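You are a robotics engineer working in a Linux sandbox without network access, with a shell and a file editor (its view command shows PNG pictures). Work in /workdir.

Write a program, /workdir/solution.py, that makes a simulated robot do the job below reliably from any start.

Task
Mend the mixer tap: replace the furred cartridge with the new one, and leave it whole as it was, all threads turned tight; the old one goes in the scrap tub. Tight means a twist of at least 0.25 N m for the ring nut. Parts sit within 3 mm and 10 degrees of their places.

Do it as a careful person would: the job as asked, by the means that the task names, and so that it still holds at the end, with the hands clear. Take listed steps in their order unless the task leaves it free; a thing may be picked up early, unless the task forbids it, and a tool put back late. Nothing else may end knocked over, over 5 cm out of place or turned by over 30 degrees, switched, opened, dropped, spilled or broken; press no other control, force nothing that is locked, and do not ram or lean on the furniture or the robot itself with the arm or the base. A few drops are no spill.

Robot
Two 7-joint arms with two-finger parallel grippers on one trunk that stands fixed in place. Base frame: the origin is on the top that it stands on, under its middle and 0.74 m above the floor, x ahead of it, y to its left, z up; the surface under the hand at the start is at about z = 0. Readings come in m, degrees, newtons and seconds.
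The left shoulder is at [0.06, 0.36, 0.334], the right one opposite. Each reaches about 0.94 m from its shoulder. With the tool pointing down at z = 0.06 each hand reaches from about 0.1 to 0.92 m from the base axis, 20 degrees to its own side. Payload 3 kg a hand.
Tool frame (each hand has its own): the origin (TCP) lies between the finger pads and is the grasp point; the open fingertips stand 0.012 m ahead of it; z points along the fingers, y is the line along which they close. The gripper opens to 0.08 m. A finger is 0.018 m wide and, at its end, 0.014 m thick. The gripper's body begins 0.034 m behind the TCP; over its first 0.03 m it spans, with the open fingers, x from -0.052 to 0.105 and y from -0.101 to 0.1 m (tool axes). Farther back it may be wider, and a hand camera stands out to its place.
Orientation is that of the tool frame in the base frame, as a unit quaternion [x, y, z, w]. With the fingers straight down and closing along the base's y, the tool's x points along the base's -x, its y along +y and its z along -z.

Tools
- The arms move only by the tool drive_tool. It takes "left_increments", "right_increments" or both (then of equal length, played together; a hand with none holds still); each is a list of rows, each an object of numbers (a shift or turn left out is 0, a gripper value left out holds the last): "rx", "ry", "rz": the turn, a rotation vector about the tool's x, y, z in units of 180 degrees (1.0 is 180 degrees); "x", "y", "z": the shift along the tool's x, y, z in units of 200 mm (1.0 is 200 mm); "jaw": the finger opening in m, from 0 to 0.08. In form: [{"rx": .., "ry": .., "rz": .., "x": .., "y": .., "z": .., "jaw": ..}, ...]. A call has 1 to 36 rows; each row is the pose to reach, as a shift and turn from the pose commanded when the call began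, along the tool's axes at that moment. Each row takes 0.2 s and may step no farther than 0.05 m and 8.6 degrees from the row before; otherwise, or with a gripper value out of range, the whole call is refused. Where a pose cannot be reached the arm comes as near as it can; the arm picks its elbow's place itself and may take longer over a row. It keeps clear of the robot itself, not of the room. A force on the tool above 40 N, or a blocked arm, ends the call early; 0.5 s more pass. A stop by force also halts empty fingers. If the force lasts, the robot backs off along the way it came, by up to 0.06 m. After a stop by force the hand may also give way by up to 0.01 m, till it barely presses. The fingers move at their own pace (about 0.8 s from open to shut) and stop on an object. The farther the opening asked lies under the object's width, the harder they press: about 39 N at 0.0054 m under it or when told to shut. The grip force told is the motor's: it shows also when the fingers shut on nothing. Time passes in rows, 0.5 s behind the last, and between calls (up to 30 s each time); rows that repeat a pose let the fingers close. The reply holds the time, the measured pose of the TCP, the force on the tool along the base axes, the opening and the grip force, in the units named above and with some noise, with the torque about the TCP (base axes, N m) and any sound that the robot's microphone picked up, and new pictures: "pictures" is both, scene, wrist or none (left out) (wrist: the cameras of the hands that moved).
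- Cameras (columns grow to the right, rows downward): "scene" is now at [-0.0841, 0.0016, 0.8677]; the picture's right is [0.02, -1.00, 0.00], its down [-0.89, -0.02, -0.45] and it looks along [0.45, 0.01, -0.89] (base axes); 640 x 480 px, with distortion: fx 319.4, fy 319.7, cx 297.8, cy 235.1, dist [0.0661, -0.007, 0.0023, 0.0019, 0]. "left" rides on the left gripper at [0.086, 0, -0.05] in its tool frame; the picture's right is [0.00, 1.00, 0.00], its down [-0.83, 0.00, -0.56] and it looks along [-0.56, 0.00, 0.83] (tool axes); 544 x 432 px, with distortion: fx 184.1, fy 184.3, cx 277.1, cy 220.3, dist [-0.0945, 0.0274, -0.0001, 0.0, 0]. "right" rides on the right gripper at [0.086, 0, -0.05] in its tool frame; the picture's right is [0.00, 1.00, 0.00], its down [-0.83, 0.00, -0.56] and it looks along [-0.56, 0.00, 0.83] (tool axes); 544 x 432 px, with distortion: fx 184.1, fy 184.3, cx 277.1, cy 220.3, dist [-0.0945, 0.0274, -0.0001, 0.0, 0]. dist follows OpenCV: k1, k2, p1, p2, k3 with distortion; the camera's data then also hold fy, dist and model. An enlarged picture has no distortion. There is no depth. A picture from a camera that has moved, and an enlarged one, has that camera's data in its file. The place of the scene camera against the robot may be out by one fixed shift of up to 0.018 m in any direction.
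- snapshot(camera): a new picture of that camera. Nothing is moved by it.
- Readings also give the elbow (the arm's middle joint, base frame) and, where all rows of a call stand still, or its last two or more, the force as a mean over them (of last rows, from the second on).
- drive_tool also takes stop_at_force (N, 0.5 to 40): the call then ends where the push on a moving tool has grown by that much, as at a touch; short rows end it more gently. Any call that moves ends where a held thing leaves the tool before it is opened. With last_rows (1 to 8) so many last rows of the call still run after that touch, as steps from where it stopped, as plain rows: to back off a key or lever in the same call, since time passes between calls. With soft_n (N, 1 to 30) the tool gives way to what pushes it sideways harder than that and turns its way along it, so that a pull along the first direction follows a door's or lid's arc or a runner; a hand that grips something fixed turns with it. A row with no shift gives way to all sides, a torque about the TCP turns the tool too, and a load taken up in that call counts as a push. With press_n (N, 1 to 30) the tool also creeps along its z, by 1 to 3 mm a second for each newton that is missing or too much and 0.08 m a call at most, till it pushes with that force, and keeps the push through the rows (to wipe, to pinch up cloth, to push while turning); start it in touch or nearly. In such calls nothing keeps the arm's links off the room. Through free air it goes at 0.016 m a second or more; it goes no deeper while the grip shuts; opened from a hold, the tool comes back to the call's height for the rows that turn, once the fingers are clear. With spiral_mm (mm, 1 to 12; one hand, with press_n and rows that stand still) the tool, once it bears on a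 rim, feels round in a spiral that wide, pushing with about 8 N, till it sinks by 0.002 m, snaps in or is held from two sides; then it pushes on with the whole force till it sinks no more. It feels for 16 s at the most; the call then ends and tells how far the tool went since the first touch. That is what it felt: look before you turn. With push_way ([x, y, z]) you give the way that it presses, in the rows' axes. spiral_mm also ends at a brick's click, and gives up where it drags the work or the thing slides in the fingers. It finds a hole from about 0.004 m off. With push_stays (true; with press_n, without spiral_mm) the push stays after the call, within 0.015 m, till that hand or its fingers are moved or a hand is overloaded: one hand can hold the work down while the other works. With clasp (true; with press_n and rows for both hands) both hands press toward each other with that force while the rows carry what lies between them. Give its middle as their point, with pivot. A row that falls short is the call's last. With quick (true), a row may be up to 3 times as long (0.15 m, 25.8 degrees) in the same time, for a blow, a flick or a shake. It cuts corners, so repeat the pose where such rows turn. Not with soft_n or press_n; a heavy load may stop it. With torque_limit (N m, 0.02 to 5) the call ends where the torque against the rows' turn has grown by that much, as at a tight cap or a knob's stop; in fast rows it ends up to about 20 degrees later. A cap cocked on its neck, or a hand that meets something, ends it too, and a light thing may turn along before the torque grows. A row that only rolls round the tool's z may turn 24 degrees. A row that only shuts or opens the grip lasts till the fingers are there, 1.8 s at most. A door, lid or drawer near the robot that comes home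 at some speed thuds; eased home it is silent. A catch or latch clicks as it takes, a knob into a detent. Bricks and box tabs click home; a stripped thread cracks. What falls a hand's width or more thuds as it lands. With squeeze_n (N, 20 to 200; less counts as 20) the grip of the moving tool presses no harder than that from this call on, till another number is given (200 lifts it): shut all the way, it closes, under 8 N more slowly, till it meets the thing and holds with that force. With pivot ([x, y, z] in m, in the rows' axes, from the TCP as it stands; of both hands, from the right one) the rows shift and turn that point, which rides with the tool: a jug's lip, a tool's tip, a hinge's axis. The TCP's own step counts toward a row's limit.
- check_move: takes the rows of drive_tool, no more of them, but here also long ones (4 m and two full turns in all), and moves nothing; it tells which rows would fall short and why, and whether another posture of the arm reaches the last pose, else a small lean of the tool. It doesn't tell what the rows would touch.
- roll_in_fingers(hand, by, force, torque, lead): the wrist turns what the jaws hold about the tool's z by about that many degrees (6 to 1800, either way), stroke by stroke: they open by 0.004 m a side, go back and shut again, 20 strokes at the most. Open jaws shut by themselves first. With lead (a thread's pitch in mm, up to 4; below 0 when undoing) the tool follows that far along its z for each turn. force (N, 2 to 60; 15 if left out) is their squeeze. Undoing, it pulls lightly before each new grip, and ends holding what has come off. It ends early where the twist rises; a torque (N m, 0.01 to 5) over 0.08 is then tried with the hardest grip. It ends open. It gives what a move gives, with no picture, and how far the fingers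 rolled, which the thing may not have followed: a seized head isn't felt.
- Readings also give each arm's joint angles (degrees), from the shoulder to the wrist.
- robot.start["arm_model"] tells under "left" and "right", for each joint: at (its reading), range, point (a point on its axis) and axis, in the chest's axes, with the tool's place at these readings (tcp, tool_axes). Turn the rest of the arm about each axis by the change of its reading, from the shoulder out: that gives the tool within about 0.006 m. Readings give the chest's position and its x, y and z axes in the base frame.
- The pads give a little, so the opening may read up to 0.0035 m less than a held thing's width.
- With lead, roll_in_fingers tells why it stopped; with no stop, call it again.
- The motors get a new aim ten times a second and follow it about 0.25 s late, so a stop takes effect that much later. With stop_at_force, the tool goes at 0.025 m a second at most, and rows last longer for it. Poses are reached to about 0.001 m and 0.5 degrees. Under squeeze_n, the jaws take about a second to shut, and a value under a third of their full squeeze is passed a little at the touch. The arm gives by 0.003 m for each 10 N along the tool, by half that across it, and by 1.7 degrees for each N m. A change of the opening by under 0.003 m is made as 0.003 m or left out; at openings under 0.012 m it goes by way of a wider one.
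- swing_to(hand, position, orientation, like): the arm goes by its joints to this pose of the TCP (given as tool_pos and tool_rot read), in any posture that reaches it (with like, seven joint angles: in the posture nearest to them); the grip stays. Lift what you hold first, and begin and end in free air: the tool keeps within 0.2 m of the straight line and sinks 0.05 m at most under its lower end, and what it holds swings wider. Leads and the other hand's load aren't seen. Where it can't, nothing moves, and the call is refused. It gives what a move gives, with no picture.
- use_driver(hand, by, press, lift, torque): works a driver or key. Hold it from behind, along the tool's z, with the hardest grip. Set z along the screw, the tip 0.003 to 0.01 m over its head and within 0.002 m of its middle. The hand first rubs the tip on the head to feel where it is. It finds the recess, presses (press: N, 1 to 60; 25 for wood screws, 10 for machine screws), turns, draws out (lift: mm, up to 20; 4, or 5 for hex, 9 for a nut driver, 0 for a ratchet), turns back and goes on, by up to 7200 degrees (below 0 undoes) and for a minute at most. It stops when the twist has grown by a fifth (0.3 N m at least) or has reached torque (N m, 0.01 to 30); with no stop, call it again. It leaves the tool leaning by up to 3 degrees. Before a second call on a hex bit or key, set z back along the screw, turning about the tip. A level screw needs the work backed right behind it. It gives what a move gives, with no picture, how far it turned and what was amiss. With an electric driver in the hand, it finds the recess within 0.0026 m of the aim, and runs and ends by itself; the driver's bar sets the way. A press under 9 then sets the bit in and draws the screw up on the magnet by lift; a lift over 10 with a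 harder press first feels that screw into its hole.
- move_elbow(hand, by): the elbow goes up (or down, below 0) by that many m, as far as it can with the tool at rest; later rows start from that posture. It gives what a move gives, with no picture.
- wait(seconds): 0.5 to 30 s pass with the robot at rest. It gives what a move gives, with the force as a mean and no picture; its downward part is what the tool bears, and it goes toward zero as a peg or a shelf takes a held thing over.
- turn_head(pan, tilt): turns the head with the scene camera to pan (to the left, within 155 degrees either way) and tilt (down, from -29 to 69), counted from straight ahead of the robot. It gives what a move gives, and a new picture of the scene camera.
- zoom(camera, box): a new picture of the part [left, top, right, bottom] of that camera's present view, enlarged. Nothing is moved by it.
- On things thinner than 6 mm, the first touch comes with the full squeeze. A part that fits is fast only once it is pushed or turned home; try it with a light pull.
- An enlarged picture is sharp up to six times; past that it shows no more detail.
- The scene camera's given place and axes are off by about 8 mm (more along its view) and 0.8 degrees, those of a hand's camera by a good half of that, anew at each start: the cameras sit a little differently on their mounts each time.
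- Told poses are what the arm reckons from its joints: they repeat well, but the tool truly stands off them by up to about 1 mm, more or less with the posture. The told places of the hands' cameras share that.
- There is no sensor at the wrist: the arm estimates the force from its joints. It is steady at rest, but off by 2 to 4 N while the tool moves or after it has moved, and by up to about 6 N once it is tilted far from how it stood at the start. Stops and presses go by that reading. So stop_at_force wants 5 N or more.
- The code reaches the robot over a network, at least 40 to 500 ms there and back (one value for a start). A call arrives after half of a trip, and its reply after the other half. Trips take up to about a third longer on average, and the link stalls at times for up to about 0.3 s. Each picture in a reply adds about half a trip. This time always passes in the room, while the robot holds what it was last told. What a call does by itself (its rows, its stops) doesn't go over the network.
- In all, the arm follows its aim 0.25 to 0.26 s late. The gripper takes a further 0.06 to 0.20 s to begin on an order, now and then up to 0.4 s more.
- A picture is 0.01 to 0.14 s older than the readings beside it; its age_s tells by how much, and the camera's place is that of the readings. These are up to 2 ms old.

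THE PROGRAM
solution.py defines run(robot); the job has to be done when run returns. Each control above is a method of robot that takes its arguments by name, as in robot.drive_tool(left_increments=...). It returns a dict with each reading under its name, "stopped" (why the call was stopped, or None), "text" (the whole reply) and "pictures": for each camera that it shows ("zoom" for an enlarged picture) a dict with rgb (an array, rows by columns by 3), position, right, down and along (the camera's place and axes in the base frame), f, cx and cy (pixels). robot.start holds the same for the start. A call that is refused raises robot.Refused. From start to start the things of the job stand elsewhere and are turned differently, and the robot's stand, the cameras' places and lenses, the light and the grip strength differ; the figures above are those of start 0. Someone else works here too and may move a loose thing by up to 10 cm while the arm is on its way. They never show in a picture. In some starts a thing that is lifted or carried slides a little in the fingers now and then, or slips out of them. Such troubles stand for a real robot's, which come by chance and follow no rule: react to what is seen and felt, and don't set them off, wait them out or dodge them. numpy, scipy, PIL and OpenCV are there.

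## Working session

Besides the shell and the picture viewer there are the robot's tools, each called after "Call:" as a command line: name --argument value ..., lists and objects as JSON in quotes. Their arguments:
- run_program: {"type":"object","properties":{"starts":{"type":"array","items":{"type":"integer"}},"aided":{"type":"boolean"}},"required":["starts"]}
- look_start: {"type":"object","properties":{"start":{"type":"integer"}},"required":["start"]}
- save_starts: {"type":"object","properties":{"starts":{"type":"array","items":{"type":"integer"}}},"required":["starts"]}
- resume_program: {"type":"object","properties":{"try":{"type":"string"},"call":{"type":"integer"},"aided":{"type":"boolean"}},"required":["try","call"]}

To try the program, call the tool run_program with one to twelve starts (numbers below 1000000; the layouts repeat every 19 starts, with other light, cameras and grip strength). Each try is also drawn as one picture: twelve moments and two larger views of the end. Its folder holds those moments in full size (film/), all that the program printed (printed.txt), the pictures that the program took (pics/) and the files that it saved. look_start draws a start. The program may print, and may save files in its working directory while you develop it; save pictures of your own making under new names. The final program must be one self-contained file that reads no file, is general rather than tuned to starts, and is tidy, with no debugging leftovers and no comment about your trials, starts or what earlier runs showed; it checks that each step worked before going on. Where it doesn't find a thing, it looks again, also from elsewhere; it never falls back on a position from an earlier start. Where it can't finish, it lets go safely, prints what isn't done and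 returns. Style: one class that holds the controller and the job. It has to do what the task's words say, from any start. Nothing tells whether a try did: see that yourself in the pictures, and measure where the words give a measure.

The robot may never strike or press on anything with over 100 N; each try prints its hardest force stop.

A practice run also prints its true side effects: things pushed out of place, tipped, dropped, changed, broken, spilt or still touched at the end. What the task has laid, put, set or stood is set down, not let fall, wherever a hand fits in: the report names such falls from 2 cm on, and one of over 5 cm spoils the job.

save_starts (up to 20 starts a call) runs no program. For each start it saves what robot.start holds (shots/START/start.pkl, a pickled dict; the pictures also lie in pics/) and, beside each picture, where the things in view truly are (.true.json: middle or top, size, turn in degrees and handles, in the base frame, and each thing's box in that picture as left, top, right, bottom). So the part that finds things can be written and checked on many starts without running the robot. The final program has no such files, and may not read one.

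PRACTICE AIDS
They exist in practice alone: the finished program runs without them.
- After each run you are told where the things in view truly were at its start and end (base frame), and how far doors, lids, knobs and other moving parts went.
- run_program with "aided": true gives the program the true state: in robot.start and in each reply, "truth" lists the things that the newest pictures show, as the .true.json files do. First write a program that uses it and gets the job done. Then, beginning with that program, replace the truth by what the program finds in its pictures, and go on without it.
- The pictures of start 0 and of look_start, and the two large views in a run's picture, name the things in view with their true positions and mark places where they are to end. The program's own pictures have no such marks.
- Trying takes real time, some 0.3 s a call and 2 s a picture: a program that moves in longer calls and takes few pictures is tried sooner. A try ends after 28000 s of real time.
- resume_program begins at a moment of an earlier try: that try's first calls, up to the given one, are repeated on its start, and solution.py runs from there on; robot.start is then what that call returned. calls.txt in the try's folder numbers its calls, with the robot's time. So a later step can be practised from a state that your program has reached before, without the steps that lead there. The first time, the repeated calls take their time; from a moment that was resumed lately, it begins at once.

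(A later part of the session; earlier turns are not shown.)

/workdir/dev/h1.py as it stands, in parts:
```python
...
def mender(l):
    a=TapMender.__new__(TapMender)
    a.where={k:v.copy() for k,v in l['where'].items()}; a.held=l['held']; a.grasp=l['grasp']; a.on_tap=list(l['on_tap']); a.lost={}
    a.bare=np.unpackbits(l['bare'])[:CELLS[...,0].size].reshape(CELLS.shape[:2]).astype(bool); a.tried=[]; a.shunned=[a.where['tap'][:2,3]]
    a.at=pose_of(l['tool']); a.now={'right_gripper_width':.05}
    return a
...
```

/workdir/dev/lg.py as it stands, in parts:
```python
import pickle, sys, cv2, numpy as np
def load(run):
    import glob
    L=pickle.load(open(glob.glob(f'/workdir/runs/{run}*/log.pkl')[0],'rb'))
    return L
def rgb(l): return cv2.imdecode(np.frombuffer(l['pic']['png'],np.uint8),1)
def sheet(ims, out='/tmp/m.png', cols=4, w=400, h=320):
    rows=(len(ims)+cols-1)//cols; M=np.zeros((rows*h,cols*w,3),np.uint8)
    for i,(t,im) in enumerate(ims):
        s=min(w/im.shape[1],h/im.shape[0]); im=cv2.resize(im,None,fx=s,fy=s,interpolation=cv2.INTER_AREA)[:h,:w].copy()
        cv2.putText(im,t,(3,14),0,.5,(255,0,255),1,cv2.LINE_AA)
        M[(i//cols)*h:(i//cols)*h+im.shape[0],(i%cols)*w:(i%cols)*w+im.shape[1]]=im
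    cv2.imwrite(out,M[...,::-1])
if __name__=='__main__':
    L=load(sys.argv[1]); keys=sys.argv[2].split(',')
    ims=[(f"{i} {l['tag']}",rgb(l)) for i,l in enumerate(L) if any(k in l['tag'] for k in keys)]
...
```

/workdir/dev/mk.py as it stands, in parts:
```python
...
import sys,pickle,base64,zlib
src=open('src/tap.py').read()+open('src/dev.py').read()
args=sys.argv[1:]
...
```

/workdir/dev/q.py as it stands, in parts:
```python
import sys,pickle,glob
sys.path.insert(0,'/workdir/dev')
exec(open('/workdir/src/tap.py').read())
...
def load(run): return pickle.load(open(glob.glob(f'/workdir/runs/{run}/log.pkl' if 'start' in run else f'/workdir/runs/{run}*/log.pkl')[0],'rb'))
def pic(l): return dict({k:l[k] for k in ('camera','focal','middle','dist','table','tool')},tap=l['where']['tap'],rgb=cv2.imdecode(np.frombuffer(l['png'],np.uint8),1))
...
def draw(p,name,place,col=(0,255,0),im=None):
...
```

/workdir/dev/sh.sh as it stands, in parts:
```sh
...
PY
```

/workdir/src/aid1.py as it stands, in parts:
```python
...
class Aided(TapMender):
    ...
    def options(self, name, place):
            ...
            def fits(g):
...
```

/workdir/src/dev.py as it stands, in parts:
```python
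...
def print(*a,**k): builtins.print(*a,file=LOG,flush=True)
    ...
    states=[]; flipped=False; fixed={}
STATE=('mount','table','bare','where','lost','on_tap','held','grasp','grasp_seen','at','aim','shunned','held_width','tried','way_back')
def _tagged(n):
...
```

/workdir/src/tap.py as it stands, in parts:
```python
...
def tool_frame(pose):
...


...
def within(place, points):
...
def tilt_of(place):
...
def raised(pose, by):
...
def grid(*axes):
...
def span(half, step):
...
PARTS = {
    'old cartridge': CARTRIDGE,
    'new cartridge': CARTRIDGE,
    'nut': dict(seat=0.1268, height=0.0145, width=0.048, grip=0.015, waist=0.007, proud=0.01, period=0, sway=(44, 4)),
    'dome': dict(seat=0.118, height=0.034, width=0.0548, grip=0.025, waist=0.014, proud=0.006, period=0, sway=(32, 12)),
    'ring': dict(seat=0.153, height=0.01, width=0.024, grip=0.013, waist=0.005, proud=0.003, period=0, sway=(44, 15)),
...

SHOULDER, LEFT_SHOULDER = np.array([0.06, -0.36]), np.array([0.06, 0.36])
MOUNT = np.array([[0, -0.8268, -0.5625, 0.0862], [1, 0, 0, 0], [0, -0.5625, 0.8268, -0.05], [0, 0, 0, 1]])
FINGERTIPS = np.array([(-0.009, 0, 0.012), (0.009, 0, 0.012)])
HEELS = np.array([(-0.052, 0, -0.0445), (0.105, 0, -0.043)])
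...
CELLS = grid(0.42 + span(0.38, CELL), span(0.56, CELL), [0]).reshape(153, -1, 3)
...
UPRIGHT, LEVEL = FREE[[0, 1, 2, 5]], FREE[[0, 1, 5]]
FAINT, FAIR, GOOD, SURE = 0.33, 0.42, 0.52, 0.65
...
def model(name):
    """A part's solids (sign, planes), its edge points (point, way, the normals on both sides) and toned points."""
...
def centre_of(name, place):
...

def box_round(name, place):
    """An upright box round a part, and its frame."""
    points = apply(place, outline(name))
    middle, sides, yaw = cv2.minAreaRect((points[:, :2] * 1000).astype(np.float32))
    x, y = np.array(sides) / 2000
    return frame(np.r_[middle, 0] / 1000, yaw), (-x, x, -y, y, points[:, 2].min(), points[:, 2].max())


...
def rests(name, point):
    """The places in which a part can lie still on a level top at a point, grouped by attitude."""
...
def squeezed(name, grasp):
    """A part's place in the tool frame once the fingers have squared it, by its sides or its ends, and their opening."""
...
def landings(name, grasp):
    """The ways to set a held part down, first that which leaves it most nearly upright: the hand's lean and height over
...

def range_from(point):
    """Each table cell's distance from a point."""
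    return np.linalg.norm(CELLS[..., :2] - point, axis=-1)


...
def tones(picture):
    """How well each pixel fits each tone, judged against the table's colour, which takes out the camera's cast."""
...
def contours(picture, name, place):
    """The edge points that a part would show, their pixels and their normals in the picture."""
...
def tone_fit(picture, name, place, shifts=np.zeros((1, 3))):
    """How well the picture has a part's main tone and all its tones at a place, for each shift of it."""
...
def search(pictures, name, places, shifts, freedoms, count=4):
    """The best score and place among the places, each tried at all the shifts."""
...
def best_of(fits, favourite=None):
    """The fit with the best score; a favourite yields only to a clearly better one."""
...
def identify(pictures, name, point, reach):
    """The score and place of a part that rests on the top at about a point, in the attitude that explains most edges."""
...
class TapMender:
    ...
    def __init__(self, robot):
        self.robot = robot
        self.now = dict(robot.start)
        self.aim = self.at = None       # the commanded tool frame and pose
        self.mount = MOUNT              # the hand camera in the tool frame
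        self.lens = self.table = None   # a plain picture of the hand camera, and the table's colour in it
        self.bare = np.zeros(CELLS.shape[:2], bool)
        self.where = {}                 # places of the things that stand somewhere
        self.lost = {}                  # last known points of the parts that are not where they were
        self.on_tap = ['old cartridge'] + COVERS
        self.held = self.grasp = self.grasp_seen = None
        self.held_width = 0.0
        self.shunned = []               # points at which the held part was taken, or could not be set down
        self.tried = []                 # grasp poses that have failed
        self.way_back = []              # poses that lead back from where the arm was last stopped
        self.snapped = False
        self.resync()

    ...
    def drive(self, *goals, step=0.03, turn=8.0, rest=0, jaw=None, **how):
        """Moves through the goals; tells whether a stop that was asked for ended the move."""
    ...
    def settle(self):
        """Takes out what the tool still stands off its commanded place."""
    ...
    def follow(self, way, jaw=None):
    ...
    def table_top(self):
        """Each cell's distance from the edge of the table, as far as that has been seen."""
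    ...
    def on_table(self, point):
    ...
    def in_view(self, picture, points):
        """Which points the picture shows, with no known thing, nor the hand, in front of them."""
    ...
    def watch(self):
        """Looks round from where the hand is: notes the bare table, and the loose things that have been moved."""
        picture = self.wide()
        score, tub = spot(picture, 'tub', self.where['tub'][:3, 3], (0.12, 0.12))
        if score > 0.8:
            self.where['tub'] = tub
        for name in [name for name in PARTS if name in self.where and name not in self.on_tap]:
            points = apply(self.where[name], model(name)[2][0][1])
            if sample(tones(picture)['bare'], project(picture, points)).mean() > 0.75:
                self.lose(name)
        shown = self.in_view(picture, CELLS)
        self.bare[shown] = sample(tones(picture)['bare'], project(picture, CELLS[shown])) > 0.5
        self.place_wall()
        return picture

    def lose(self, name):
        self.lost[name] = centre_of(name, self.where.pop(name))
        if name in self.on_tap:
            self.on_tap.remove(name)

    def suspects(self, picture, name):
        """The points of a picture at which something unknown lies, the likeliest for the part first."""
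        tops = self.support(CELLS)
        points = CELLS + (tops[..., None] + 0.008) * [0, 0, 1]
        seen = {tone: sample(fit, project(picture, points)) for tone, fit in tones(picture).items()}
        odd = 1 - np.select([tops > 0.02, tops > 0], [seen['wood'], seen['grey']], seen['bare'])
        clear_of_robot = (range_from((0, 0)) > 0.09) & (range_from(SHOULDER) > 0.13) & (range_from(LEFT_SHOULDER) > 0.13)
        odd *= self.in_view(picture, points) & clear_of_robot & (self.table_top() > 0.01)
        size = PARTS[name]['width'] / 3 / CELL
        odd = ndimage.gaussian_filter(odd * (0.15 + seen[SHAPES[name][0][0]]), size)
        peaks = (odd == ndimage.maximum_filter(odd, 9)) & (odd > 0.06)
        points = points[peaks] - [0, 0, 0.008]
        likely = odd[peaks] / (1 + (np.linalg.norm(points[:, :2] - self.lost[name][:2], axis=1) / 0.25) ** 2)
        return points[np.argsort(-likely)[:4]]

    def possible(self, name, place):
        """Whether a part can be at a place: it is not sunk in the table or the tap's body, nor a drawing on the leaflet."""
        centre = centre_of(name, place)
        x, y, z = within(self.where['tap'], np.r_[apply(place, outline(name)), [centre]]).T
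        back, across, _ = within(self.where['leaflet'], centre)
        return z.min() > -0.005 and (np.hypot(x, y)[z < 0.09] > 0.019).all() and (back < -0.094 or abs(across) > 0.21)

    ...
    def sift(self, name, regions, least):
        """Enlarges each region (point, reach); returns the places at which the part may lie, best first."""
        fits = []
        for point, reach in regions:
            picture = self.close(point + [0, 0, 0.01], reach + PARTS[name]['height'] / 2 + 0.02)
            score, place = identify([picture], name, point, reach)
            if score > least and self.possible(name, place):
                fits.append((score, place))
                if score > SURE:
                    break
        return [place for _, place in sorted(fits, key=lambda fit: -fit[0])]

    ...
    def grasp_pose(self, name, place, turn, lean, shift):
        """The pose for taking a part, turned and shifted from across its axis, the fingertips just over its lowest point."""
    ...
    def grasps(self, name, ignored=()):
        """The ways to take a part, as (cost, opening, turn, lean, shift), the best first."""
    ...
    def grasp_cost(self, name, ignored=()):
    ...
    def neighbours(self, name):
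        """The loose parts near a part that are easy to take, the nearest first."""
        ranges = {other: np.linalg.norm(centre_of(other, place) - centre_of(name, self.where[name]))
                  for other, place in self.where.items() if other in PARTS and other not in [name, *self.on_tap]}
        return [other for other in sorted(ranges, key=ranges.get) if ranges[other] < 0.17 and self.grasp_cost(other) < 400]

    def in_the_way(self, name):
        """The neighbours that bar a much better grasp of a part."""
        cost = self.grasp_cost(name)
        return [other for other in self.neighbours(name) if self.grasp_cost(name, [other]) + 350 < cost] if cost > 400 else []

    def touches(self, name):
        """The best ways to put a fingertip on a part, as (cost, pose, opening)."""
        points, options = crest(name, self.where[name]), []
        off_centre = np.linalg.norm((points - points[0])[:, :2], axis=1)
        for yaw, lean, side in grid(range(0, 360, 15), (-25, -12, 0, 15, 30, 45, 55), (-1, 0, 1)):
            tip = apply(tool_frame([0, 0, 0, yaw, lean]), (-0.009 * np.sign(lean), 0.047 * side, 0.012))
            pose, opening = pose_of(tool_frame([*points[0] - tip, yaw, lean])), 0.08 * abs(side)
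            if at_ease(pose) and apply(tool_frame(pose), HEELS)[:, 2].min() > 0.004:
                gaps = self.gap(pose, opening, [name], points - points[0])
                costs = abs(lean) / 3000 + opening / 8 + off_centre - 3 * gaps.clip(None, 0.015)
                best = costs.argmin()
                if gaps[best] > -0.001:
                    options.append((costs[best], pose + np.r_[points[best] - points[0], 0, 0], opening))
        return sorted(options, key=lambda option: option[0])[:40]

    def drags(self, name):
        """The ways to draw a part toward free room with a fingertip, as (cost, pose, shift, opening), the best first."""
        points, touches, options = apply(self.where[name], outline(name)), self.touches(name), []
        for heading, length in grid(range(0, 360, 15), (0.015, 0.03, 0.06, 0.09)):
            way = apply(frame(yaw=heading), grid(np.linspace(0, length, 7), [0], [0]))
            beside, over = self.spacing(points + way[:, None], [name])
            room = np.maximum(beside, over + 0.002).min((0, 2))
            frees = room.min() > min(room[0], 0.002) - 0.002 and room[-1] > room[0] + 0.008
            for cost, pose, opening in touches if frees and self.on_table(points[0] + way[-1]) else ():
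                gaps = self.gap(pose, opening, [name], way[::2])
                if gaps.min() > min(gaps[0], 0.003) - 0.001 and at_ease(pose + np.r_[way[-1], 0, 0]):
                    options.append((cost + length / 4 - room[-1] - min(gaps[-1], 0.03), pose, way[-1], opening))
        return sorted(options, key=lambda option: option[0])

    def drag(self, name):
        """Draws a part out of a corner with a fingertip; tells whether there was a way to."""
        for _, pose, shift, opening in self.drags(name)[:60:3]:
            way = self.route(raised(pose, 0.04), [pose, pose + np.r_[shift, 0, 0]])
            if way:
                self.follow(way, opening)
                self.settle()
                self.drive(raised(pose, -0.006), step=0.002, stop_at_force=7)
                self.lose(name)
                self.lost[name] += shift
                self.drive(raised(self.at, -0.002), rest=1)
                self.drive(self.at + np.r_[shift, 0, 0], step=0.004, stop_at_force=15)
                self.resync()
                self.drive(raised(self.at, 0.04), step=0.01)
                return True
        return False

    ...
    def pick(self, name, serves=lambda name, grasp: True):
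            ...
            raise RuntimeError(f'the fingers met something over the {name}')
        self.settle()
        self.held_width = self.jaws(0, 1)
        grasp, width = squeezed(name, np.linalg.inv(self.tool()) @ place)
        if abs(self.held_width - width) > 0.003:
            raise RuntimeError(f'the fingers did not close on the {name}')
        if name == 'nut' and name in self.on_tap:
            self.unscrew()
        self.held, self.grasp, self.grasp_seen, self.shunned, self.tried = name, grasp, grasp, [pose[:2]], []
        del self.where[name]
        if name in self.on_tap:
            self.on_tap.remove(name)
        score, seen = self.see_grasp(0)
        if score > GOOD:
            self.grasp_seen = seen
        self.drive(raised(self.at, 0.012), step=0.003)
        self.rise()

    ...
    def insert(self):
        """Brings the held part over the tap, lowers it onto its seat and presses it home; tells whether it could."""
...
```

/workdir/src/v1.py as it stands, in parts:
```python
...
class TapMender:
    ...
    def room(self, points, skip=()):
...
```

```bash
cd /workdir; cat > /tmp/t1.py <<'E'
import sys; sys.path.insert(0,'/workdir/dev')
from q import *
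L=load('052_start244'); l=[l for l in L if l['call']==189][0]; p=pic(l)
name='adapter'; point=np.array([.22,.075,0]); reach=.03
shifts = grid(*[span(reach, min(reach / 9, 0.003))] * 2, [0])
ims=[]
for places in rests(name,point):
    f=search([p],name,places,shifts,LEVEL,12); print(f[0],centre_of(name,f[1]),tilt_of(f[1]),len(contours(p,name,f[1])[0]),tone_fit(p,name,f[1])); ims.append(('%.2f'%f[0],draw(p,name,f[1])))
for places in rests(name,np.array([.221,.077,0])):
    f=search([p],name,places,grid(span(.006,.002),span(.006,.002),[0]),LEVEL,12); print(f[0],centre_of(name,f[1]),tilt_of(f[1]),len(contours(p,name,f[1])[0]),tone_fit(p,name,f[1])); ims.append(('%.2f'%f[0],draw(p,name,f[1])))
ims.append(('white',np.repeat((tones(p)['white']*255).astype(np.uint8)[...,None],3,2)))
ims.append(('bare',np.repeat((tones(p)['bare']*255).astype(np.uint8)[...,None],3,2)))
sheet(ims,cols=3,w=500,h=400)
print(p['table'],np.exp(p['table']),p['rgb'][235,270],p['rgb'][300,330],p['rgb'][200,100])
E
python /tmp/t1.py
```

```text
0.5084648433594103 [0.2433 0.0949 0.008 ] 1.4787793334710982e-06 148 (array([0.9088], dtype=float32), array([0.9088], dtype=float32))
0.5812175740816458 [0.2437 0.0966 0.008 ] 180.0 151 (array([0.9142], dtype=float32), array([0.9142], dtype=float32))
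0.41366404514785127 [0.2416 0.0962 0.0074] 89.99999999999999 139 (array([0.6812], dtype=float32), array([0.6812], dtype=float32))
0.4388895624990843 [0.2179 0.08   0.008 ] 0.0 83 (array([0.5758], dtype=float32), array([0.5758], dtype=float32))
0.5103141345874819 [0.2197 0.0774 0.008 ] 179.99999914622634 63 (array([0.7058], dtype=float32), array([0.7058], dtype=float32))
0.7881910459618489 [0.2201 0.0769 0.0074] 90.0 80 (array([0.9431], dtype=float32), array([0.9431], dtype=float32))
[4.9869 4.9675 4.7923] [146.4849 143.67   120.5743] [209 214 202] [193 189 164] [88 86 74]
```

View /tmp/m.png

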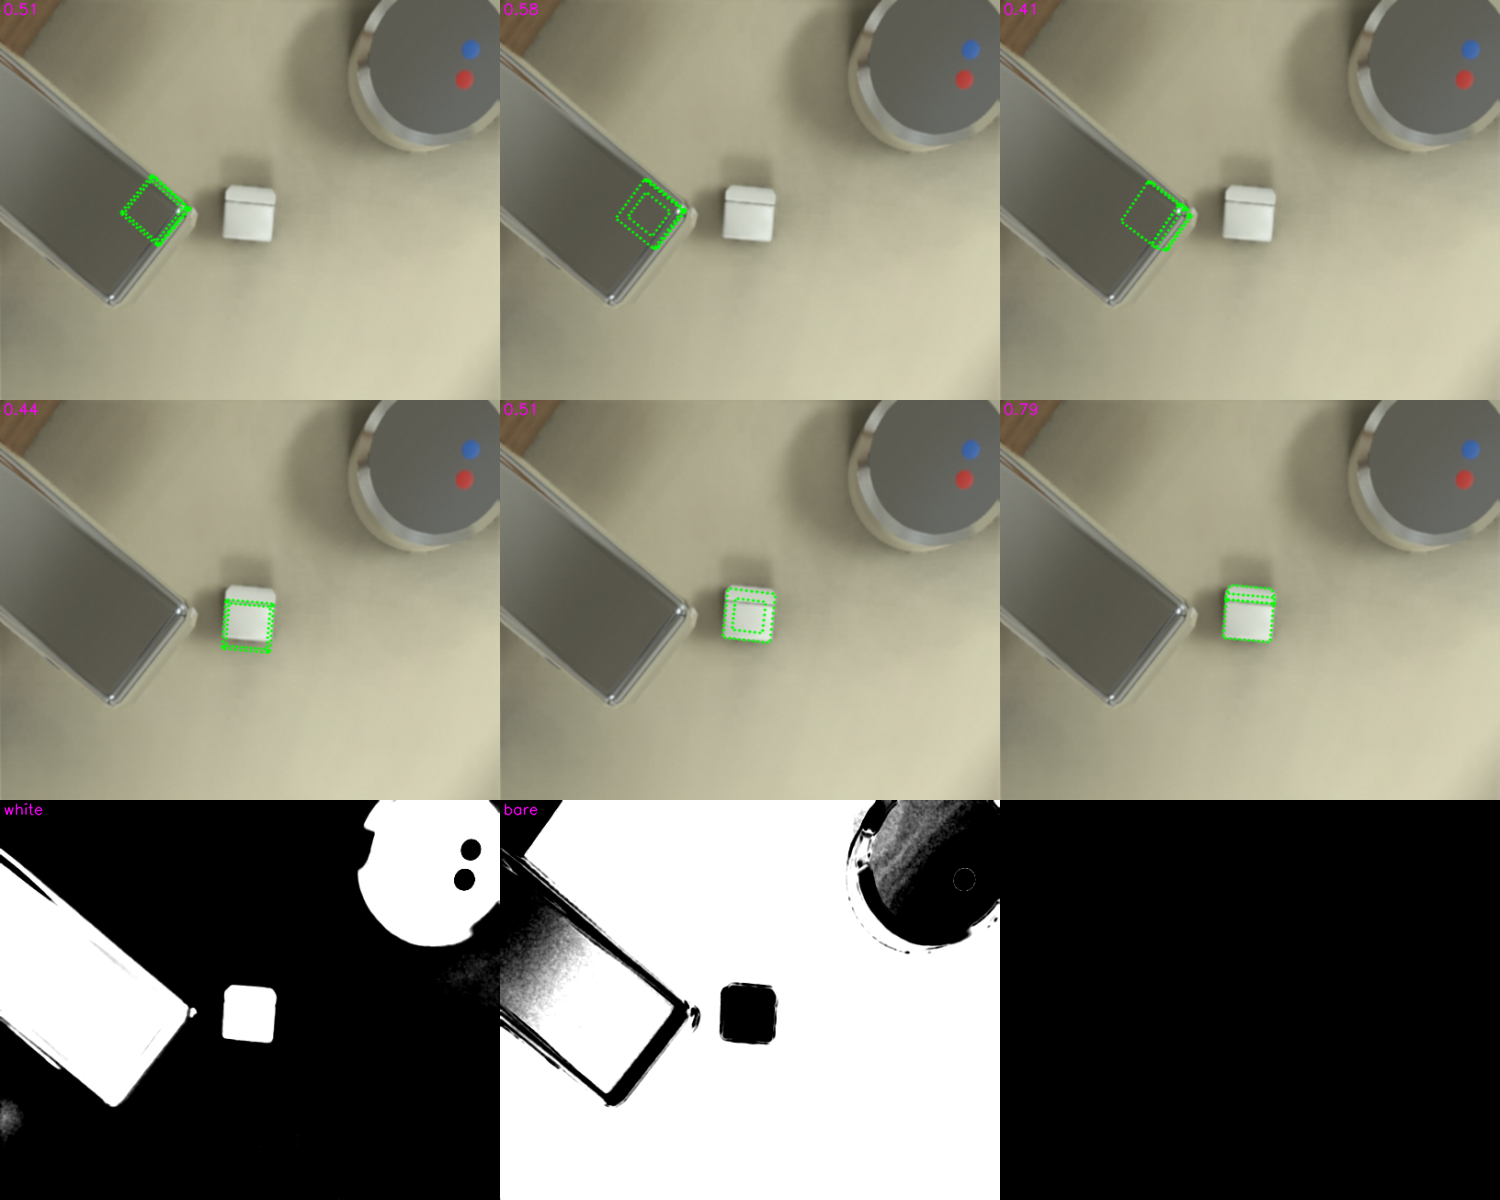

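```bash
cd /workdir; cp src/tap.py src/tap_v4c.py; python - <<'E'
p='src/tap.py'; s=open(p).read()
def rep(a,b):
    global s
    assert s.count(a)==1,(s.count(a),a)
    s=s.replace(a,b)
rep('''def box_round(name, place):''','''def encloses(name, place, point):
    """Whether a point lies in a part's material."""
    local = np.r_[within(place, point), 1]
    return sum(sign * ((planes @ local).max() < 0) for sign, planes in model(name)[0]) > 0


def box_round(name, place):''')
rep('''def range_from(point):
    """Each table cell's distance from a point."""
    return np.linalg.norm(CELLS[..., :2] - point, axis=-1)
''','''def range_from(point, points=CELLS):
    """The level distance of points, or of each table cell, from a point."""
    return np.linalg.norm(points[..., :2] - point, axis=-1)


def off_robot(points):
    """The level distance of points from the robot's trunk and shoulders."""
    return np.min([range_from(middle, points) - radius for middle, radius in ROBOT], 0)
''')
rep('''SHOULDER, LEFT_SHOULDER = np.array([0.06, -0.36]), np.array([0.06, 0.36])
''','''SHOULDER, LEFT_SHOULDER = np.array([0.06, -0.36]), np.array([0.06, 0.36])
ROBOT = [((0, 0), 0.09), (SHOULDER, 0.13), (LEFT_SHOULDER, 0.13)]
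''')
rep('''        clear_of_robot = (range_from((0, 0)) > 0.09) & (range_from(SHOULDER) > 0.13) & (range_from(LEFT_SHOULDER) > 0.13)
        odd *= self.in_view(picture, points) & clear_of_robot & (self.table_top() > 0.01)
''','''        odd *= self.in_view(picture, points) & (off_robot(CELLS) > 0) & (self.table_top() > 0.01)
''')
rep('''        likely = odd[peaks] / (1 + (np.linalg.norm(points[:, :2] - self.lost[name][:2], axis=1) / 0.25) ** 2)
''','''        likely = odd[peaks] / (1 + (range_from(self.lost[name][:2], points) / 0.25) ** 2)
''')
rep('''        """Whether a part can be at a place: it is not sunk in the table or the tap's body, nor a drawing on the leaflet."""
        centre = centre_of(name, place)
''','''        """Whether a part can be at a place: not sunk in another, the table or the tap, nor a drawing on the leaflet."""
        centre = centre_of(name, place)
        if any(encloses(other, self.where[other], centre) for other in PARTS if other in self.where):
            return False
''')
rep('''            score, place = identify([picture], name, point, reach)
            if score > least and self.possible(name, place):
                fits.append((score, place))
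                if score > SURE:
                    break
''','''            near_and_far = (identify([picture], name, point, share * reach) for share in (0.3, 1))
            fit = max((fit for fit in near_and_far if self.possible(name, fit[1])), key=lambda fit: fit[0], default=(0, None))
            if fit[0] > least:
                fits.append(fit)
                if fit[0] > SURE:
                    break
''')
rep('''        return [other for other in self.neighbours(name) if self.grasp_cost(name, [other]) + 350 < cost] if cost > 400 else []
''','''        near = self.neighbours(name) if cost > 400 else []
        return [other for other in near if self.grasp_cost(name, [other]) + 350 < cost]
''')
rep('''        off_centre = np.linalg.norm((points - points[0])[:, :2], axis=1)
''','''        off_centre = range_from(points[0, :2], points)
''')
rep('''                costs = abs(lean) / 3000 + opening / 8 + off_centre - 3 * gaps.clip(None, 0.015)
''','''                costs = abs(lean) / 3000 + opening / 8 + off_centre - 3 * gaps.clip(None, 0.015)
                costs += 0.015 * self.drag_leans.count(lean)
''')
rep('''            for cost, pose, opening in touches if frees and self.on_table(points[0] + way[-1]) else ():
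''','''            toll = length / 4 - room[-1] + max(0, 0.09 - off_robot(points + way[-1]).min())
            for cost, pose, opening in touches if frees and self.on_table(points[0] + way[-1]) else ():
''')
rep('''                    options.append((cost + length / 4 - room[-1] - min(gaps[-1], 0.03), pose, way[-1], opening))
''','''                    options.append((cost + toll - min(gaps[-1], 0.03), pose, way[-1], opening))
''')
rep('''                self.follow(way, opening)
                self.settle()
                self.drive(raised(pose, -0.006), step=0.002, stop_at_force=7)
''','''                self.drag_leans.append(round(pose[4]))
                self.follow(way, opening)
                self.settle()
                self.drive(raised(pose, -0.006), step=0.002, stop_at_force=7)
''')
rep('''        self.tried = []                 # grasp poses that have failed
''','''        self.tried = []                 # grasp poses that have failed since a part was last taken
        self.drag_leans = []            # leans of the hand in the drags since then
''')
rep('''        self.held, self.grasp, self.grasp_seen, self.shunned, self.tried = name, grasp, grasp, [pose[:2]], []
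''','''        self.held, self.grasp, self.grasp_seen = name, grasp, grasp
        self.shunned, self.tried, self.drag_leans = [pose[:2]], [], []
''')
open(p,'w').write(s)
E
awk 'length>125{print FILENAME": "FNR": "length}' src/tap.py; python -m pyflakes src/tap.py 2>&1 | head; cat dev/b2.py; cat dev/mk.py
```

```text
src/tap.py: 1023: 126
python3.13: No module named pyflakes
"""b2.py FROM TO [only failures file]: chain of grasp / drag plans on the bench"""
import sys,time; sys.path.insert(0,'/workdir/dev')
from h1 import *
C=pickle.load(open('/tmp/bench.pkl','rb'))
def setup(i):
    run,l,name,P=C[i]; a=mender(l); a.held=None; a.where[name]=P.copy(); return a,name
def chain(i):
    a,name=setup(i); steps=[]
    for _ in range(6):
        G=a.grasps(name); o=a.in_the_way(name)
        if o: steps.append('move '+o[0]); del a.where[o[0]]; continue
        if G and G[0][0]<900: return True,steps
        D=a.drags(name)
        if D: steps.append('drag'); a.where[name]=frame(D[0][2])@a.where[name]; continue
        o=[] if G else a.neighbours(name)
        if o: steps.append('clear '+o[0]); del a.where[o[0]]; continue
        return bool(G),steps+['poor' if G else 'STUCK']
    return bool(a.grasps(name)),steps
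if __name__=='__main__':
    ids=eval(sys.argv[1])
    for i in ids:
        t=time.time(); ok,steps=chain(i); a,name=setup(i); P=a.where[name]; c=centre_of(name,P)
        print(i,'OK  ' if ok else 'FAIL',name,'tilt %.0f'%tilt_of(P),'tap',within(a.where['tap'],c).round(3),'tub',within(a.where['tub'],c)[:2].round(3),'leaf',within(a.where['leaflet'],c)[:2].round(3),'sh %.2f'%np.linalg.norm(c[:2]-SHOULDER),steps,'%.0fs'%(time.time()-t),flush=True)
"""mk.py [overlay.py] [run step_index]  -> solution.py = tap + dev + (state) + overlay"""
import sys,pickle,base64,zlib
src=open('src/tap.py').read()+open('src/dev.py').read()
args=sys.argv[1:]
ov=[a for a in args if a.endswith('.py')]; args=[a for a in args if not a.endswith('.py')]
if args:
    S=pickle.load(open('runs/%s/states.pkl'%args[0],'rb'))
    if len(args)==1:
        for i,s in enumerate(S): print(i,s['call'],s['step'])
        sys.exit()
    s=S[int(args[1])]; print('resume at call',s['call'],s['step'])
    src+='\nimport base64,zlib\nSAVED=pickle.loads(zlib.decompress(base64.b64decode(%r)))\nSAVED_STEP=%r\nSAVED_CALL=%d\n'%(base64.b64encode(zlib.compress(s['state'])).decode(),s['step'],s['call'])
    src+='''
def restored(robot,cls=None,exact=True):
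    a=(cls or Dev)(robot)
    for k,v in SAVED.items():
        if exact or k not in ('at','aim'): setattr(a,k,v)
    a.calls=SAVED_CALL; a.wide(); return a
def run(robot):
    a=restored(robot); t=time.time(); go=[False]; P=a.persist
    def persist(step,*args):
        go[0]|=(step.__name__,*args)==SAVED_STEP
        if go[0]: P(step,*args)
    a.persist=persist
    try: a.mend()
    except Exception: print(traceback.format_exc())
    finally: finish(a,t)
'''
for o in ov: src+='\n'+open(o).read()
open('solution.py','w').write(src)
```

```bash
cd /workdir; python - <<'E'
p='src/tap.py'; s=open(p).read()
def rep(a,b):
    global s
    assert s.count(a)==1,(s.count(a),a)
    s=s.replace(a,b)
rep('''        if any(encloses(other, self.where[other], centre) for other in PARTS if other in self.where):
''','''        if any(encloses(other, self.where[other], centre) for other in self.loose()):
''')
rep('''        for name in [name for name in PARTS if name in self.where and name not in self.on_tap]:
''','''        for name in self.loose():
''')
rep('''    def lose(self, name):
''','''    def loose(self):
        return [name for name in PARTS if name in self.where and name not in self.on_tap]

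    def lose(self, name):
''')
rep('''        ranges = {other: np.linalg.norm(centre_of(other, place) - centre_of(name, self.where[name]))
                  for other, place in self.where.items() if other in PARTS and other not in [name, *self.on_tap]}
''','''        ranges = {other: np.linalg.norm(centre_of(other, self.where[other]) - centre_of(name, self.where[name]))
                  for other in self.loose() if other != name}
''')
rep('''            near_and_far = (identify([picture], name, point, share * reach) for share in (0.3, 1))
            fit = max((fit for fit in near_and_far if self.possible(name, fit[1])), key=lambda fit: fit[0], default=(0, None))
            if fit[0] > least:
                fits.append(fit)
                if fit[0] > SURE:
                    break
''','''            found = (identify([picture], name, point, share * reach) for share in (0.3, 1))
            found = [fit for fit in found if fit[0] > least and self.possible(name, fit[1])]
            if found:
                fits.append(best_of(found))
                if fits[-1][0] > SURE:
                    break
''')
open(p,'w').write(s)
E
awk 'length>125{print FILENAME": "FNR": "length}' src/tap.py
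sed -i "s/STATE=('mount','table','bare','where','lost','on_tap','held','grasp','grasp_seen','at','aim','shunned','held_width','tried','way_back')/STATE=('mount','table','bare','where','lost','on_tap','held','grasp','grasp_seen','at','aim','shunned','held_width','tried','way_back','drag_leans')/" src/dev.py
cat dev/h1.py | head -20; python dev/b2.py "[0,1,2,3]"; python dev/mk2.py 050_start244 184; tail -3 runs/052_start244/calls.txt; head -5 runs/052_start244/calls.txt
```

```text
"""h1.py RUN CALL: map of bare table + things"""
import sys; sys.path.insert(0,'/workdir/dev')
from q import *
def mender(l):
    a=TapMender.__new__(TapMender)
    a.where={k:v.copy() for k,v in l['where'].items()}; a.held=l['held']; a.grasp=l['grasp']; a.on_tap=list(l['on_tap']); a.lost={}
    a.bare=np.unpackbits(l['bare'])[:CELLS[...,0].size].reshape(CELLS.shape[:2]).astype(bool); a.tried=[]; a.shunned=[a.where['tap'][:2,3]]
    a.at=pose_of(l['tool']); a.now={'right_gripper_width':.05}
    return a
def chart(a,poses=(),k=4):
    im=np.dstack([a.bare*120+(a.table_top()>0)*60+(a.table_top()>.07)*60]*3).astype(np.uint8)
    im=cv2.resize(im,None,fx=k,fy=k,interpolation=cv2.INTER_NEAREST)
    px=lambda p:tuple(int(round(v)) for v in (((np.asarray(p)[:2]-CELLS[0,0,:2])/CELL+.5)*k)[::-1])
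    for P,(x0,x1,y0,y1,_,_) in a.boxes(['wall']):
        cv2.polylines(im,[np.array([px(p) for p in apply(P,[(x0,y0,0),(x1,y0,0),(x1,y1,0),(x0,y1,0)])])],True,(255,0,0),1)
    for r in (.31,.72): cv2.circle(im,px(SHOULDER),int(r/CELL*k),(0,0,255),1)
    cv2.circle(im,px(LEFT_SHOULDER),int(.29/CELL*k),(0,0,255),1); cv2.circle(im,px((0,0)),int(.2/CELL*k),(0,0,255),1)
    for p in poses: cv2.circle(im,px(p),3,(0,160,0),-1)
    return np.ascontiguousarray(im[::-1,::-1])
if __name__=='__main__':
resume 050_start244 at call 183 ('take_off', 'adapter') None ['adapter']
259 412.5 s drive_tool
260 413.7 s drive_tool
261 414.0 s zoom
1 3.9 s drive_tool
2 6.9 s drive_tool
3 7.2 s snapshot
4 8.7 s check_move
5 13.5 s drive_toolTraceback (most recent call last):
  File "/workdir/dev/b2.py", line 22, in <module>
    t=time.time(); ok,steps=chain(i); a,name=setup(i); P=a.where[name]; c=centre_of(name,P)
                            ~~~~~^^^
  File "/workdir/dev/b2.py", line 13, in chain
    D=a.drags(name)
  File "<string>", line 1184, in drags
  File "<string>", line 1176, in touches
AttributeError: 'TapMender' object has no attribute 'drag_leans'
```

```bash
cd /workdir; sed -i 's/a.tried=\[\];/a.tried=[]; a.drag_leans=[];/' dev/h1.py; python dev/b2.py "[0,1,2,3]"
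```

```text
0 OK   old cartridge tilt 90 tap [-0.055 -0.278  0.017] tub [0.01  0.098] leaf [-0.25  -0.348] sh 0.37 ['clear handle', 'drag'] 17s
1 OK   handle tilt 178 tap [-0.116 -0.01   0.016] tub [0.042 0.374] leaf [-0.315  0.065] sh 0.49 ['drag'] 9s
2 OK   adapter tilt 90 tap [-0.134 -0.022  0.008] tub [-0.105  0.243] leaf [-0.335 -0.069] sh 0.47 ['drag'] 9s
3 OK   ring tilt 0 tap [ 0.088 -0.063  0.005] tub [0.207 0.112] leaf [-0.121 -0.018] sh 0.49 ['drag'] 4s
```

Call:
resume_program --try "050_start244" --call 183 --aided true

```text
start 244: the program ran to its end; ended at 586 s after 229 calls; force stops 0; side effects: none; picture: runs/053_start244/film.png
truly, at the start (base frame, m): new cartridge middle [0.256, 0.149, 0.04], turned 145.0 degrees; dome cover middle [0.355, 0.1, 0.135], turned -90.0 degrees; mixer handle middle [0.318, 0.1, 0.174], turned -90.0 degrees; scrap tub top [0.291, -0.177, 0.004], turned -99.0 degrees; leaflet middle [0.54, 0.189, 0.133], turned -83.0 degrees
truly, at the end (base frame, m): new cartridge middle [0.299, 0.183, 0.016], turned 125.0 degrees; hot stop ring middle [0.355, 0.1, 0.158], turned -90.0 degrees; stem adapter middle [0.507, -0.231, 0.008], turned -150.0 degrees; dome cover middle [0.355, 0.1, 0.135], turned -90.0 degrees; mixer handle middle [0.174, -0.008, 0.018], turned -60.0 degrees; furred cartridge middle [0.353, 0.1, 0.134], turned -90.0 degrees; scrap tub top [0.291, -0.177, 0.004], turned -99.0 degrees; scrap tub middle [0.291, -0.177, 0.02], turned -99.0 degrees; leaflet middle [0.54, 0.189, 0.133], turned -83.0 degrees
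DONE
```

```bash
cd /workdir; cp src/tap_v3.py solution.py; dev/sh.sh 053_start244 . 90 | cut -c1-200
```

```text
 272.6 #184 STEP take_off adapter
 277.4 #189   sift adapter [[0.22, 0.075], [0.435, 0.215], [0.43, 0.255], [0.46, 0.01]] [0.78 0.57] -> [([0.216, 0.084, 0.007], 90)]
 287.5 #197   inspect adapter [0.2203 0.0773 0.    ] [0.8  0.77] q 0.77 at [0.2248 0.0708 0.0075] yaw -56.1 tilt 90.0 | err [-0.7  0.5 -0.6] yaw 180 tilt 90
 287.5 #197   LOSE adapter ['pick']
 298.9 #207   inspect adapter [0.2203 0.0775 0.    ] [0.82 0.75] q 0.75 at [0.2246 0.0709 0.0075] yaw -55.9 tilt 90.0 | err [-0.9  0.6 -0.6] yaw -180 tilt 90
 298.9 #207   neighbours adapter ['handle']
 298.9 #207   options adapter 0 []
 298.9 #207   grasp adapter NO PLAN
 298.9 #207   DRAG adapter 380 [0.2201 0.0776 0.0074] [(-0.073, array([  0.2073,   0.1234,   0.0292, 180.    ,  55.    ]), array([-0.0779,  0.045 ,  0.    ]), 0.08)]
   [2 x]  298.9 #209       check_move row 31 (row 31: the arm would meet the robot's body; short by 0.069 m and 0.0 degrees; no clear posture reaches the last 
 322.0 #216       drive_tool stopped in row 22 : force z 0.0298 F [-1.5, -3.1, 5.8] w 0.08
 322.0 #216   LOSE adapter ['pick']
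 330.3 #219   dragged True [  0.1073   0.153    0.0695 225.3756  30.0971]
 334.6 #224   sift adapter [[0.14, 0.125], [0.04, 0.495], [0.32, 0.035], [0.46, 0.015]] [0.72 0.72] -> [([0.137, 0.129, 0.007], 90)]
   [4 x]  334.6 #228       check_move row 30 (row 30: the arm would meet the robot's body; short by 0.017 m and 0.0 degrees; 
 346.0 #236   inspect adapter [0.1421 0.1221 0.    ] [0.82 0.69] q 0.69 at [0.1377 0.1289 0.0074] yaw -56.4 tilt 90.0 | err [ 0.1  0.3 -0.6] yaw 179 tilt 90
 346.0 #236   options adapter 209 [[336.259, 0.039, -180.0, 0.0, 0.0], [336.336, 0.04, -90.0, 0.0, 0.0], [336.336, 0.04, 90.0, 0.0, 0.0]]
 346.0 #237   grasp adapter [   0.0389 -180.        0.        0.    ] [  0.1421   0.1223   0.0549 123.5739  -0.    ]
 354.4 #238   POSTURE True drive_tool [106.4, 16.5, -24.1, 139.6, 16.6, 25.8, -55.0] ['pick']
 355.9 #240   look adapter q 0.72 at [0.1376 0.129  0.0079] yaw -55.7 tilt 90.0 | err [ 0.1  0.4 -0.1] yaw 179 tilt 90
 361.4 #243   POSTURE False drive_tool [98.6, 30.3, -14.0, 135.5, 27.7, 16.2, -64.2] ['pick']
 363.0 #245   hold adapter q 0.63 seen-grasp [0.3 0.2 0.2] pitch 87.6  err [-0.   0.3 -0.1] yaw -180 tilt 90
 366.4 #247   POSTURE True drive_tool [100.9, 25.7, -17.0, 137.2, 24.3, 19.2, -61.7] ['pick']
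 373.8 #250   POSTURE False drive_tool [65.8, 32.2, -44.6, 135.7, 48.6, 32.2, -18.7] ['park', 'set_down']
 377.8 #254   hold adapter q 0.73 seen-grasp [-0.   0.3  0.2] pitch 88.3  err [0.4 0.1 0.3] yaw -180 tilt 87
 383.4 #256       drive_tool stopped in row 9 : force z 0.013 F [0.3, -0.8, 1.7] w 0.0149
 383.4 #256   descend True over 0.4 side [0.2 0.6] [ 0.52   -0.23    0.0126  0.      2.2846]
 386.9 #258   LOSE adapter ['park']
 394.4 #266   inspect adapter [ 0.5196 -0.2294  0.    ] [0.83 0.78] q 0.78 at [ 0.527  -0.2305  0.0074] yaw -179.6 tilt 90.0 | err [ 0.  -0.5 -0.6] yaw -180 tilt 90
 394.4 #266   LOSE adapter ['pick']
 399.0 #270   inspect adapter [ 0.519  -0.2305  0.    ] [] q 0.81 at [ 0.5269 -0.2302  0.0074] yaw -179.9 tilt 90.0 | err [-0.1 -0.2 -0.6] yaw -180 tilt 90
 399.0 #270   options adapter 408 [[91.008, 0.039, -180.0, -15.0, 0.0], [118.837, 0.039, -180.0, -30.0, 0.0], [131.008, 0.023, -180.0, -15.0, 0.0]]
 399.0 #271   grasp adapter [   0.0389 -180.      -15.        0.    ] [  0.5189  -0.2302   0.0549   0.1225 -15.    ]
 405.1 #274   look adapter q 0.77 at [ 0.527  -0.2305  0.0079] yaw 179.9 tilt 90.0 | err [-0.  -0.5 -0.1] yaw 180 tilt 90
 418.1 #284   hold adapter q 0.73 seen-grasp [ 2.5  0.1 -0.7] pitch 70.3  err [-0.  -0.3 -0.1] yaw 180 tilt 90
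 425.7 #291   hold adapter q 0.70 seen-grasp [ 1.6  0.1 -0.5] pitch 73.1  err [-0.6  0.4 -0.2] yaw -180 tilt 84
 431.2 #293       drive_tool stopped in row 8 : force z 0.0159 F [0.1, -0.3, 3.2] w 0.0149
 431.2 #293   descend True over 0.8 side [0.  0.5] [ 0.505  -0.275   0.0151  0.     -8.7046]
 434.5 #295   LOSE adapter ['park']
 442.0 #303   inspect adapter [ 0.5036 -0.2745  0.    ] [0.82 0.75] q 0.75 at [ 0.5116 -0.275   0.0074] yaw 179.2 tilt 90.0 | err [-0.4  0.2 -0.6] yaw 179 tilt 90
 442.0 #303   LOSE adapter ['pick']
 446.6 #307   inspect adapter [ 0.5036 -0.2748  0.    ] [] q 0.81 at [ 0.512  -0.2744  0.0074] yaw -179.8 tilt 90.0 | err [-0.   0.5 -0.6] yaw -180 tilt 90
 446.6 #307   options adapter 448 [[91.008, 0.039, -180.0, -15.0, 0.0], [131.008, 0.023, -180.0, -15.0, 0.0], [131.139, 0.039, -180.0, -30.0, 0.0]]
 446.6 #308   grasp adapter [   0.0389 -180.      -15.        0.    ] [  0.504   -0.2745   0.0549   0.2337 -15.    ]
 452.7 #311   look adapter q 0.77 at [ 0.512  -0.2746  0.0076] yaw -179.8 tilt 90.0 | err [-0.   0.4 -0.4] yaw -180 tilt 90
 465.6 #321   hold adapter q 0.73 seen-grasp [ 2.6  0.  -1.3] pitch 70.6  err [-0.   0.6 -0.4] yaw 180 tilt 90
 473.1 #328   hold adapter q 0.74 seen-grasp [ 1.6  0.1 -1. ] pitch 73.2  err [-0.4  0.   0.2] yaw 180 tilt 84
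 478.9 #330       drive_tool stopped in row 9 : force z 0.0167 F [-0.2, 0.6, 1.1] w 0.0149
 478.9 #330   descend True over 0.4 side [0.2 0.1] [ 0.52   -0.23    0.0163  0.     -8.705 ]
 482.2 #332   LOSE adapter ['park']
 489.9 #340   inspect adapter [ 0.5185 -0.2299  0.    ] [0.82 0.73] q 0.73 at [ 0.5265 -0.2297  0.0074] yaw -179.4 tilt 90.0 | err [-0.5  0.2 -0.6] yaw -179 tilt 90
 489.9 #340   LOSE adapter ['pick']
 494.6 #344   inspect adapter [ 0.5185 -0.2298  0.    ] [] q 0.80 at [ 0.5266 -0.2296  0.0074] yaw 179.7 tilt 90.0 | err [-0.4  0.4 -0.6] yaw 180 tilt 90
 494.6 #344   options adapter 404 [[91.008, 0.039, -180.0, -15.0, 0.0], [119.334, 0.039, -180.0, -30.0, 0.0], [131.008, 0.023, -180.0, -15.0, 0.0]]
 494.6 #345   grasp adapter [   0.0389 -180.      -15.        0.    ] [  0.5186  -0.2296   0.0549  -0.273  -15.    ]
 500.6 #348   look adapter q 0.78 at [ 0.5266 -0.23    0.0078] yaw 179.7 tilt 90.0 | err [-0.4  0.1 -0.2] yaw 180 tilt 90
 511.6 #356   hold adapter q 0.72 seen-grasp [ 3.3  0.1 -1.5] pitch 69.6  err [-0.4  0.3 -0.2] yaw 180 tilt 90
 519.0 #363   hold adapter q 0.73 seen-grasp [ 2.   0.1 -1.1] pitch 73.0  err [-0.4 -0.  -0.3] yaw 180 tilt 84
 524.8 #365       drive_tool stopped in row 9 : force z 0.0164 F [1.2, 0.5, 1.9] w 0.0149
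 524.8 #365   descend True over 0.4 side [0.5 0.3] [ 0.505  -0.275   0.016   0.     -8.8183]
 528.2 #367   LOSE adapter ['park']
 536.0 #375   inspect adapter [ 0.5039 -0.2747  0.    ] [0.84 0.72] q 0.72 at [ 0.5117 -0.2748  0.0074] yaw 178.6 tilt 90.0 | err [-0.3  0.4 -0.6] yaw 180 tilt 90
 536.0 #375   LOSE adapter ['pick']
 540.7 #379   inspect adapter [ 0.5037 -0.2746  0.    ] [] q 0.85 at [ 0.5117 -0.2744  0.0074] yaw 178.6 tilt 90.0 | err [-0.3  0.8 -0.6] yaw 180 tilt 90
 540.7 #379   options adapter 426 [[91.008, 0.039, -180.0, -15.0, 0.0], [130.894, 0.039, -180.0, -30.0, 0.0], [131.008, 0.023, -180.0, -15.0, 0.0]]
 540.7 #380   grasp adapter [   0.0389 -180.      -15.        0.    ] [  0.5037  -0.2742   0.0549  -1.3565 -15.    ]
 546.7 #383   look adapter q 0.75 at [ 0.5117 -0.2745  0.0079] yaw 178.7 tilt 90.0 | err [-0.3  0.7 -0.1] yaw 180 tilt 90
 553.5 #388   hold adapter q 0.71 seen-grasp [ 2.6  0.1 -1.2] pitch 70.4  err [-0.3  0.5 -0.1] yaw 180 tilt 90
 563.1 #395   hold adapter q 0.69 seen-grasp [-3.4 -0.8  6.5] pitch 63.6  err [-0.4 -0.4 -0.7] yaw 180 tilt 24
 563.1 #395   SLID 1.3 [-5.9 -0.9  7.9] [-0.   6.8  0. ]
 567.7 #400   hold adapter q 0.64 seen-grasp [ 2.1  0.1 -1.2] pitch 63.5  err [-1.9  1.3 -9.1] yaw 180 tilt 19
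 573.4 #402   descend True over -2.6 side [ 0.6 -0.1] [  0.505   -0.23     0.0209 -60.      56.2263]
 576.6 #404   LOSE adapter ['park']
 585.1 #412   inspect adapter [ 0.5001 -0.2223  0.    ] [0.78 0.72] q 0.72 at [ 0.5061 -0.2306  0.    ] yaw 29.1 tilt 0.0 | err [-0.9  0.4  0. ] yaw 89 tilt 0
DONE
real 255 s cpu 38 s
```

```bash
cd /workdir; cat > /tmp/t2.py <<'E'
import sys; sys.path.insert(0,'/workdir/dev')
from h1 import *
L=load('053_start244')
l=[l for l in L if l['call']==274][0]; a=mender(l); name='adapter'
P=a.where[name]
for o in a.grasps(name)[:8]:
    pose=a.grasp_pose(name,P,*o[2:]); g,_=squeezed(name,np.linalg.inv(tool_frame(pose))@P)
    print(np.round(o,3),pose,g[:3,3],'\n',landings(name,g)[:3])
l=[l for l in L if l['call']==291][0]; g=l['grasp']; print(g[:3,3],180-tilt_of(g)); 
T=landings(name,g); print(T[np.argsort(T[:,0])][-12:]); print(T[:3])
E
python /tmp/t2.py
```

```text
[  91.008    0.039 -180.     -15.       0.   ] [  0.5189  -0.2302   0.0149   0.1225 -15.    ] [-0.0058 -0.      0.0093] 
 [[ 51.       0.0145   0.      61.0076]
 [ -9.       0.0156   1.     314.646 ]
 [-12.       0.0152   1.     314.7586]]
[ 118.837    0.039 -180.     -30.       0.   ] [  0.5189  -0.2302   0.0159   0.1225 -30.    ] [-0.0027  0.      0.0113] 
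 [[51.      0.0145  0.     47.7255]
 [48.      0.0147  0.     48.9626]
 [45.      0.0148  0.     50.1642]]
[ 131.008    0.023 -180.     -15.       0.   ] [  0.5189  -0.2302   0.0149   0.1225 -15.    ] [-0.0058 -0.      0.0093] 
 [[ 51.       0.0145   0.      61.0076]
 [ -9.       0.0156   1.     314.646 ]
 [-12.       0.0152   1.     314.7586]]
[133.682   0.039   0.     45.      0.   ] [  0.5189  -0.2302   0.0158 180.1225  45.    ] [-0.0003  0.      0.0116] 
 [[-27.       0.0148   0.      43.6825]
 [-24.       0.0146   0.      44.6132]
 [-21.       0.0144   0.      45.512 ]]
[ 158.837    0.023 -180.     -30.       0.   ] [  0.5189  -0.2302   0.0159   0.1225 -30.    ] [-0.0027  0.      0.0113] 
 [[51.      0.0145  0.     47.7255]
 [48.      0.0147  0.     48.9626]
 [45.      0.0148  0.     50.1642]]
[173.682   0.023   0.     45.      0.   ] [  0.5189  -0.2302   0.0158 180.1225  45.    ] [-0.0003  0.      0.0116] 
 [[-27.       0.0148   0.      43.6825]
 [-24.       0.0146   0.      44.6132]
 [-21.       0.0144   0.      45.512 ]]
[ 203.508    0.042 -165.     -15.       0.   ] [  0.5189  -0.2302   0.0149  15.1225 -15.    ] [-0.0058  0.      0.0093] 
 [[ 51.       0.0145   0.      61.0076]
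 [ -9.       0.0156   1.     314.646 ]
 [-12.       0.0152   1.     314.7586]]
[203.508   0.042 165.    -15.      0.   ] [  0.5189  -0.2302   0.0149 -14.8775 -15.    ] [-0.0058  0.      0.0093] 
 [[ 51.       0.0145   0.      61.0076]
 [ -9.       0.0156   1.     314.646 ]
 [-12.       0.0152   1.     314.7586]]
[-0.0054  0.      0.0086] 75.29540595764101
[[   36.2954     0.015      0.      1068.2349]
 [   39.2954     0.015      0.      1067.0324]
 [   42.2954     0.0149     0.      1065.7988]
 [   45.2954     0.0148     0.      1064.5332]
 [   48.2954     0.0147     0.      1063.235 ]
 [   51.2954     0.0145     0.     10061.9037]
 [   54.2954     0.0143     0.     10060.5388]
 [   57.2954     0.0141     0.     10059.14  ]
 [   60.2954     0.0138     0.     10057.7069]
 [   63.2954     0.0134     0.     10056.2394]
 [   66.2954     0.0131     0.     10054.7374]
 [   69.2954     0.0127     0.     10053.2008]]
[[ -8.7046   0.0151   1.     314.5291]
 [-11.7046   0.0147   1.     314.6418]
 [ -5.7046   0.0153   1.     316.3939]]
```

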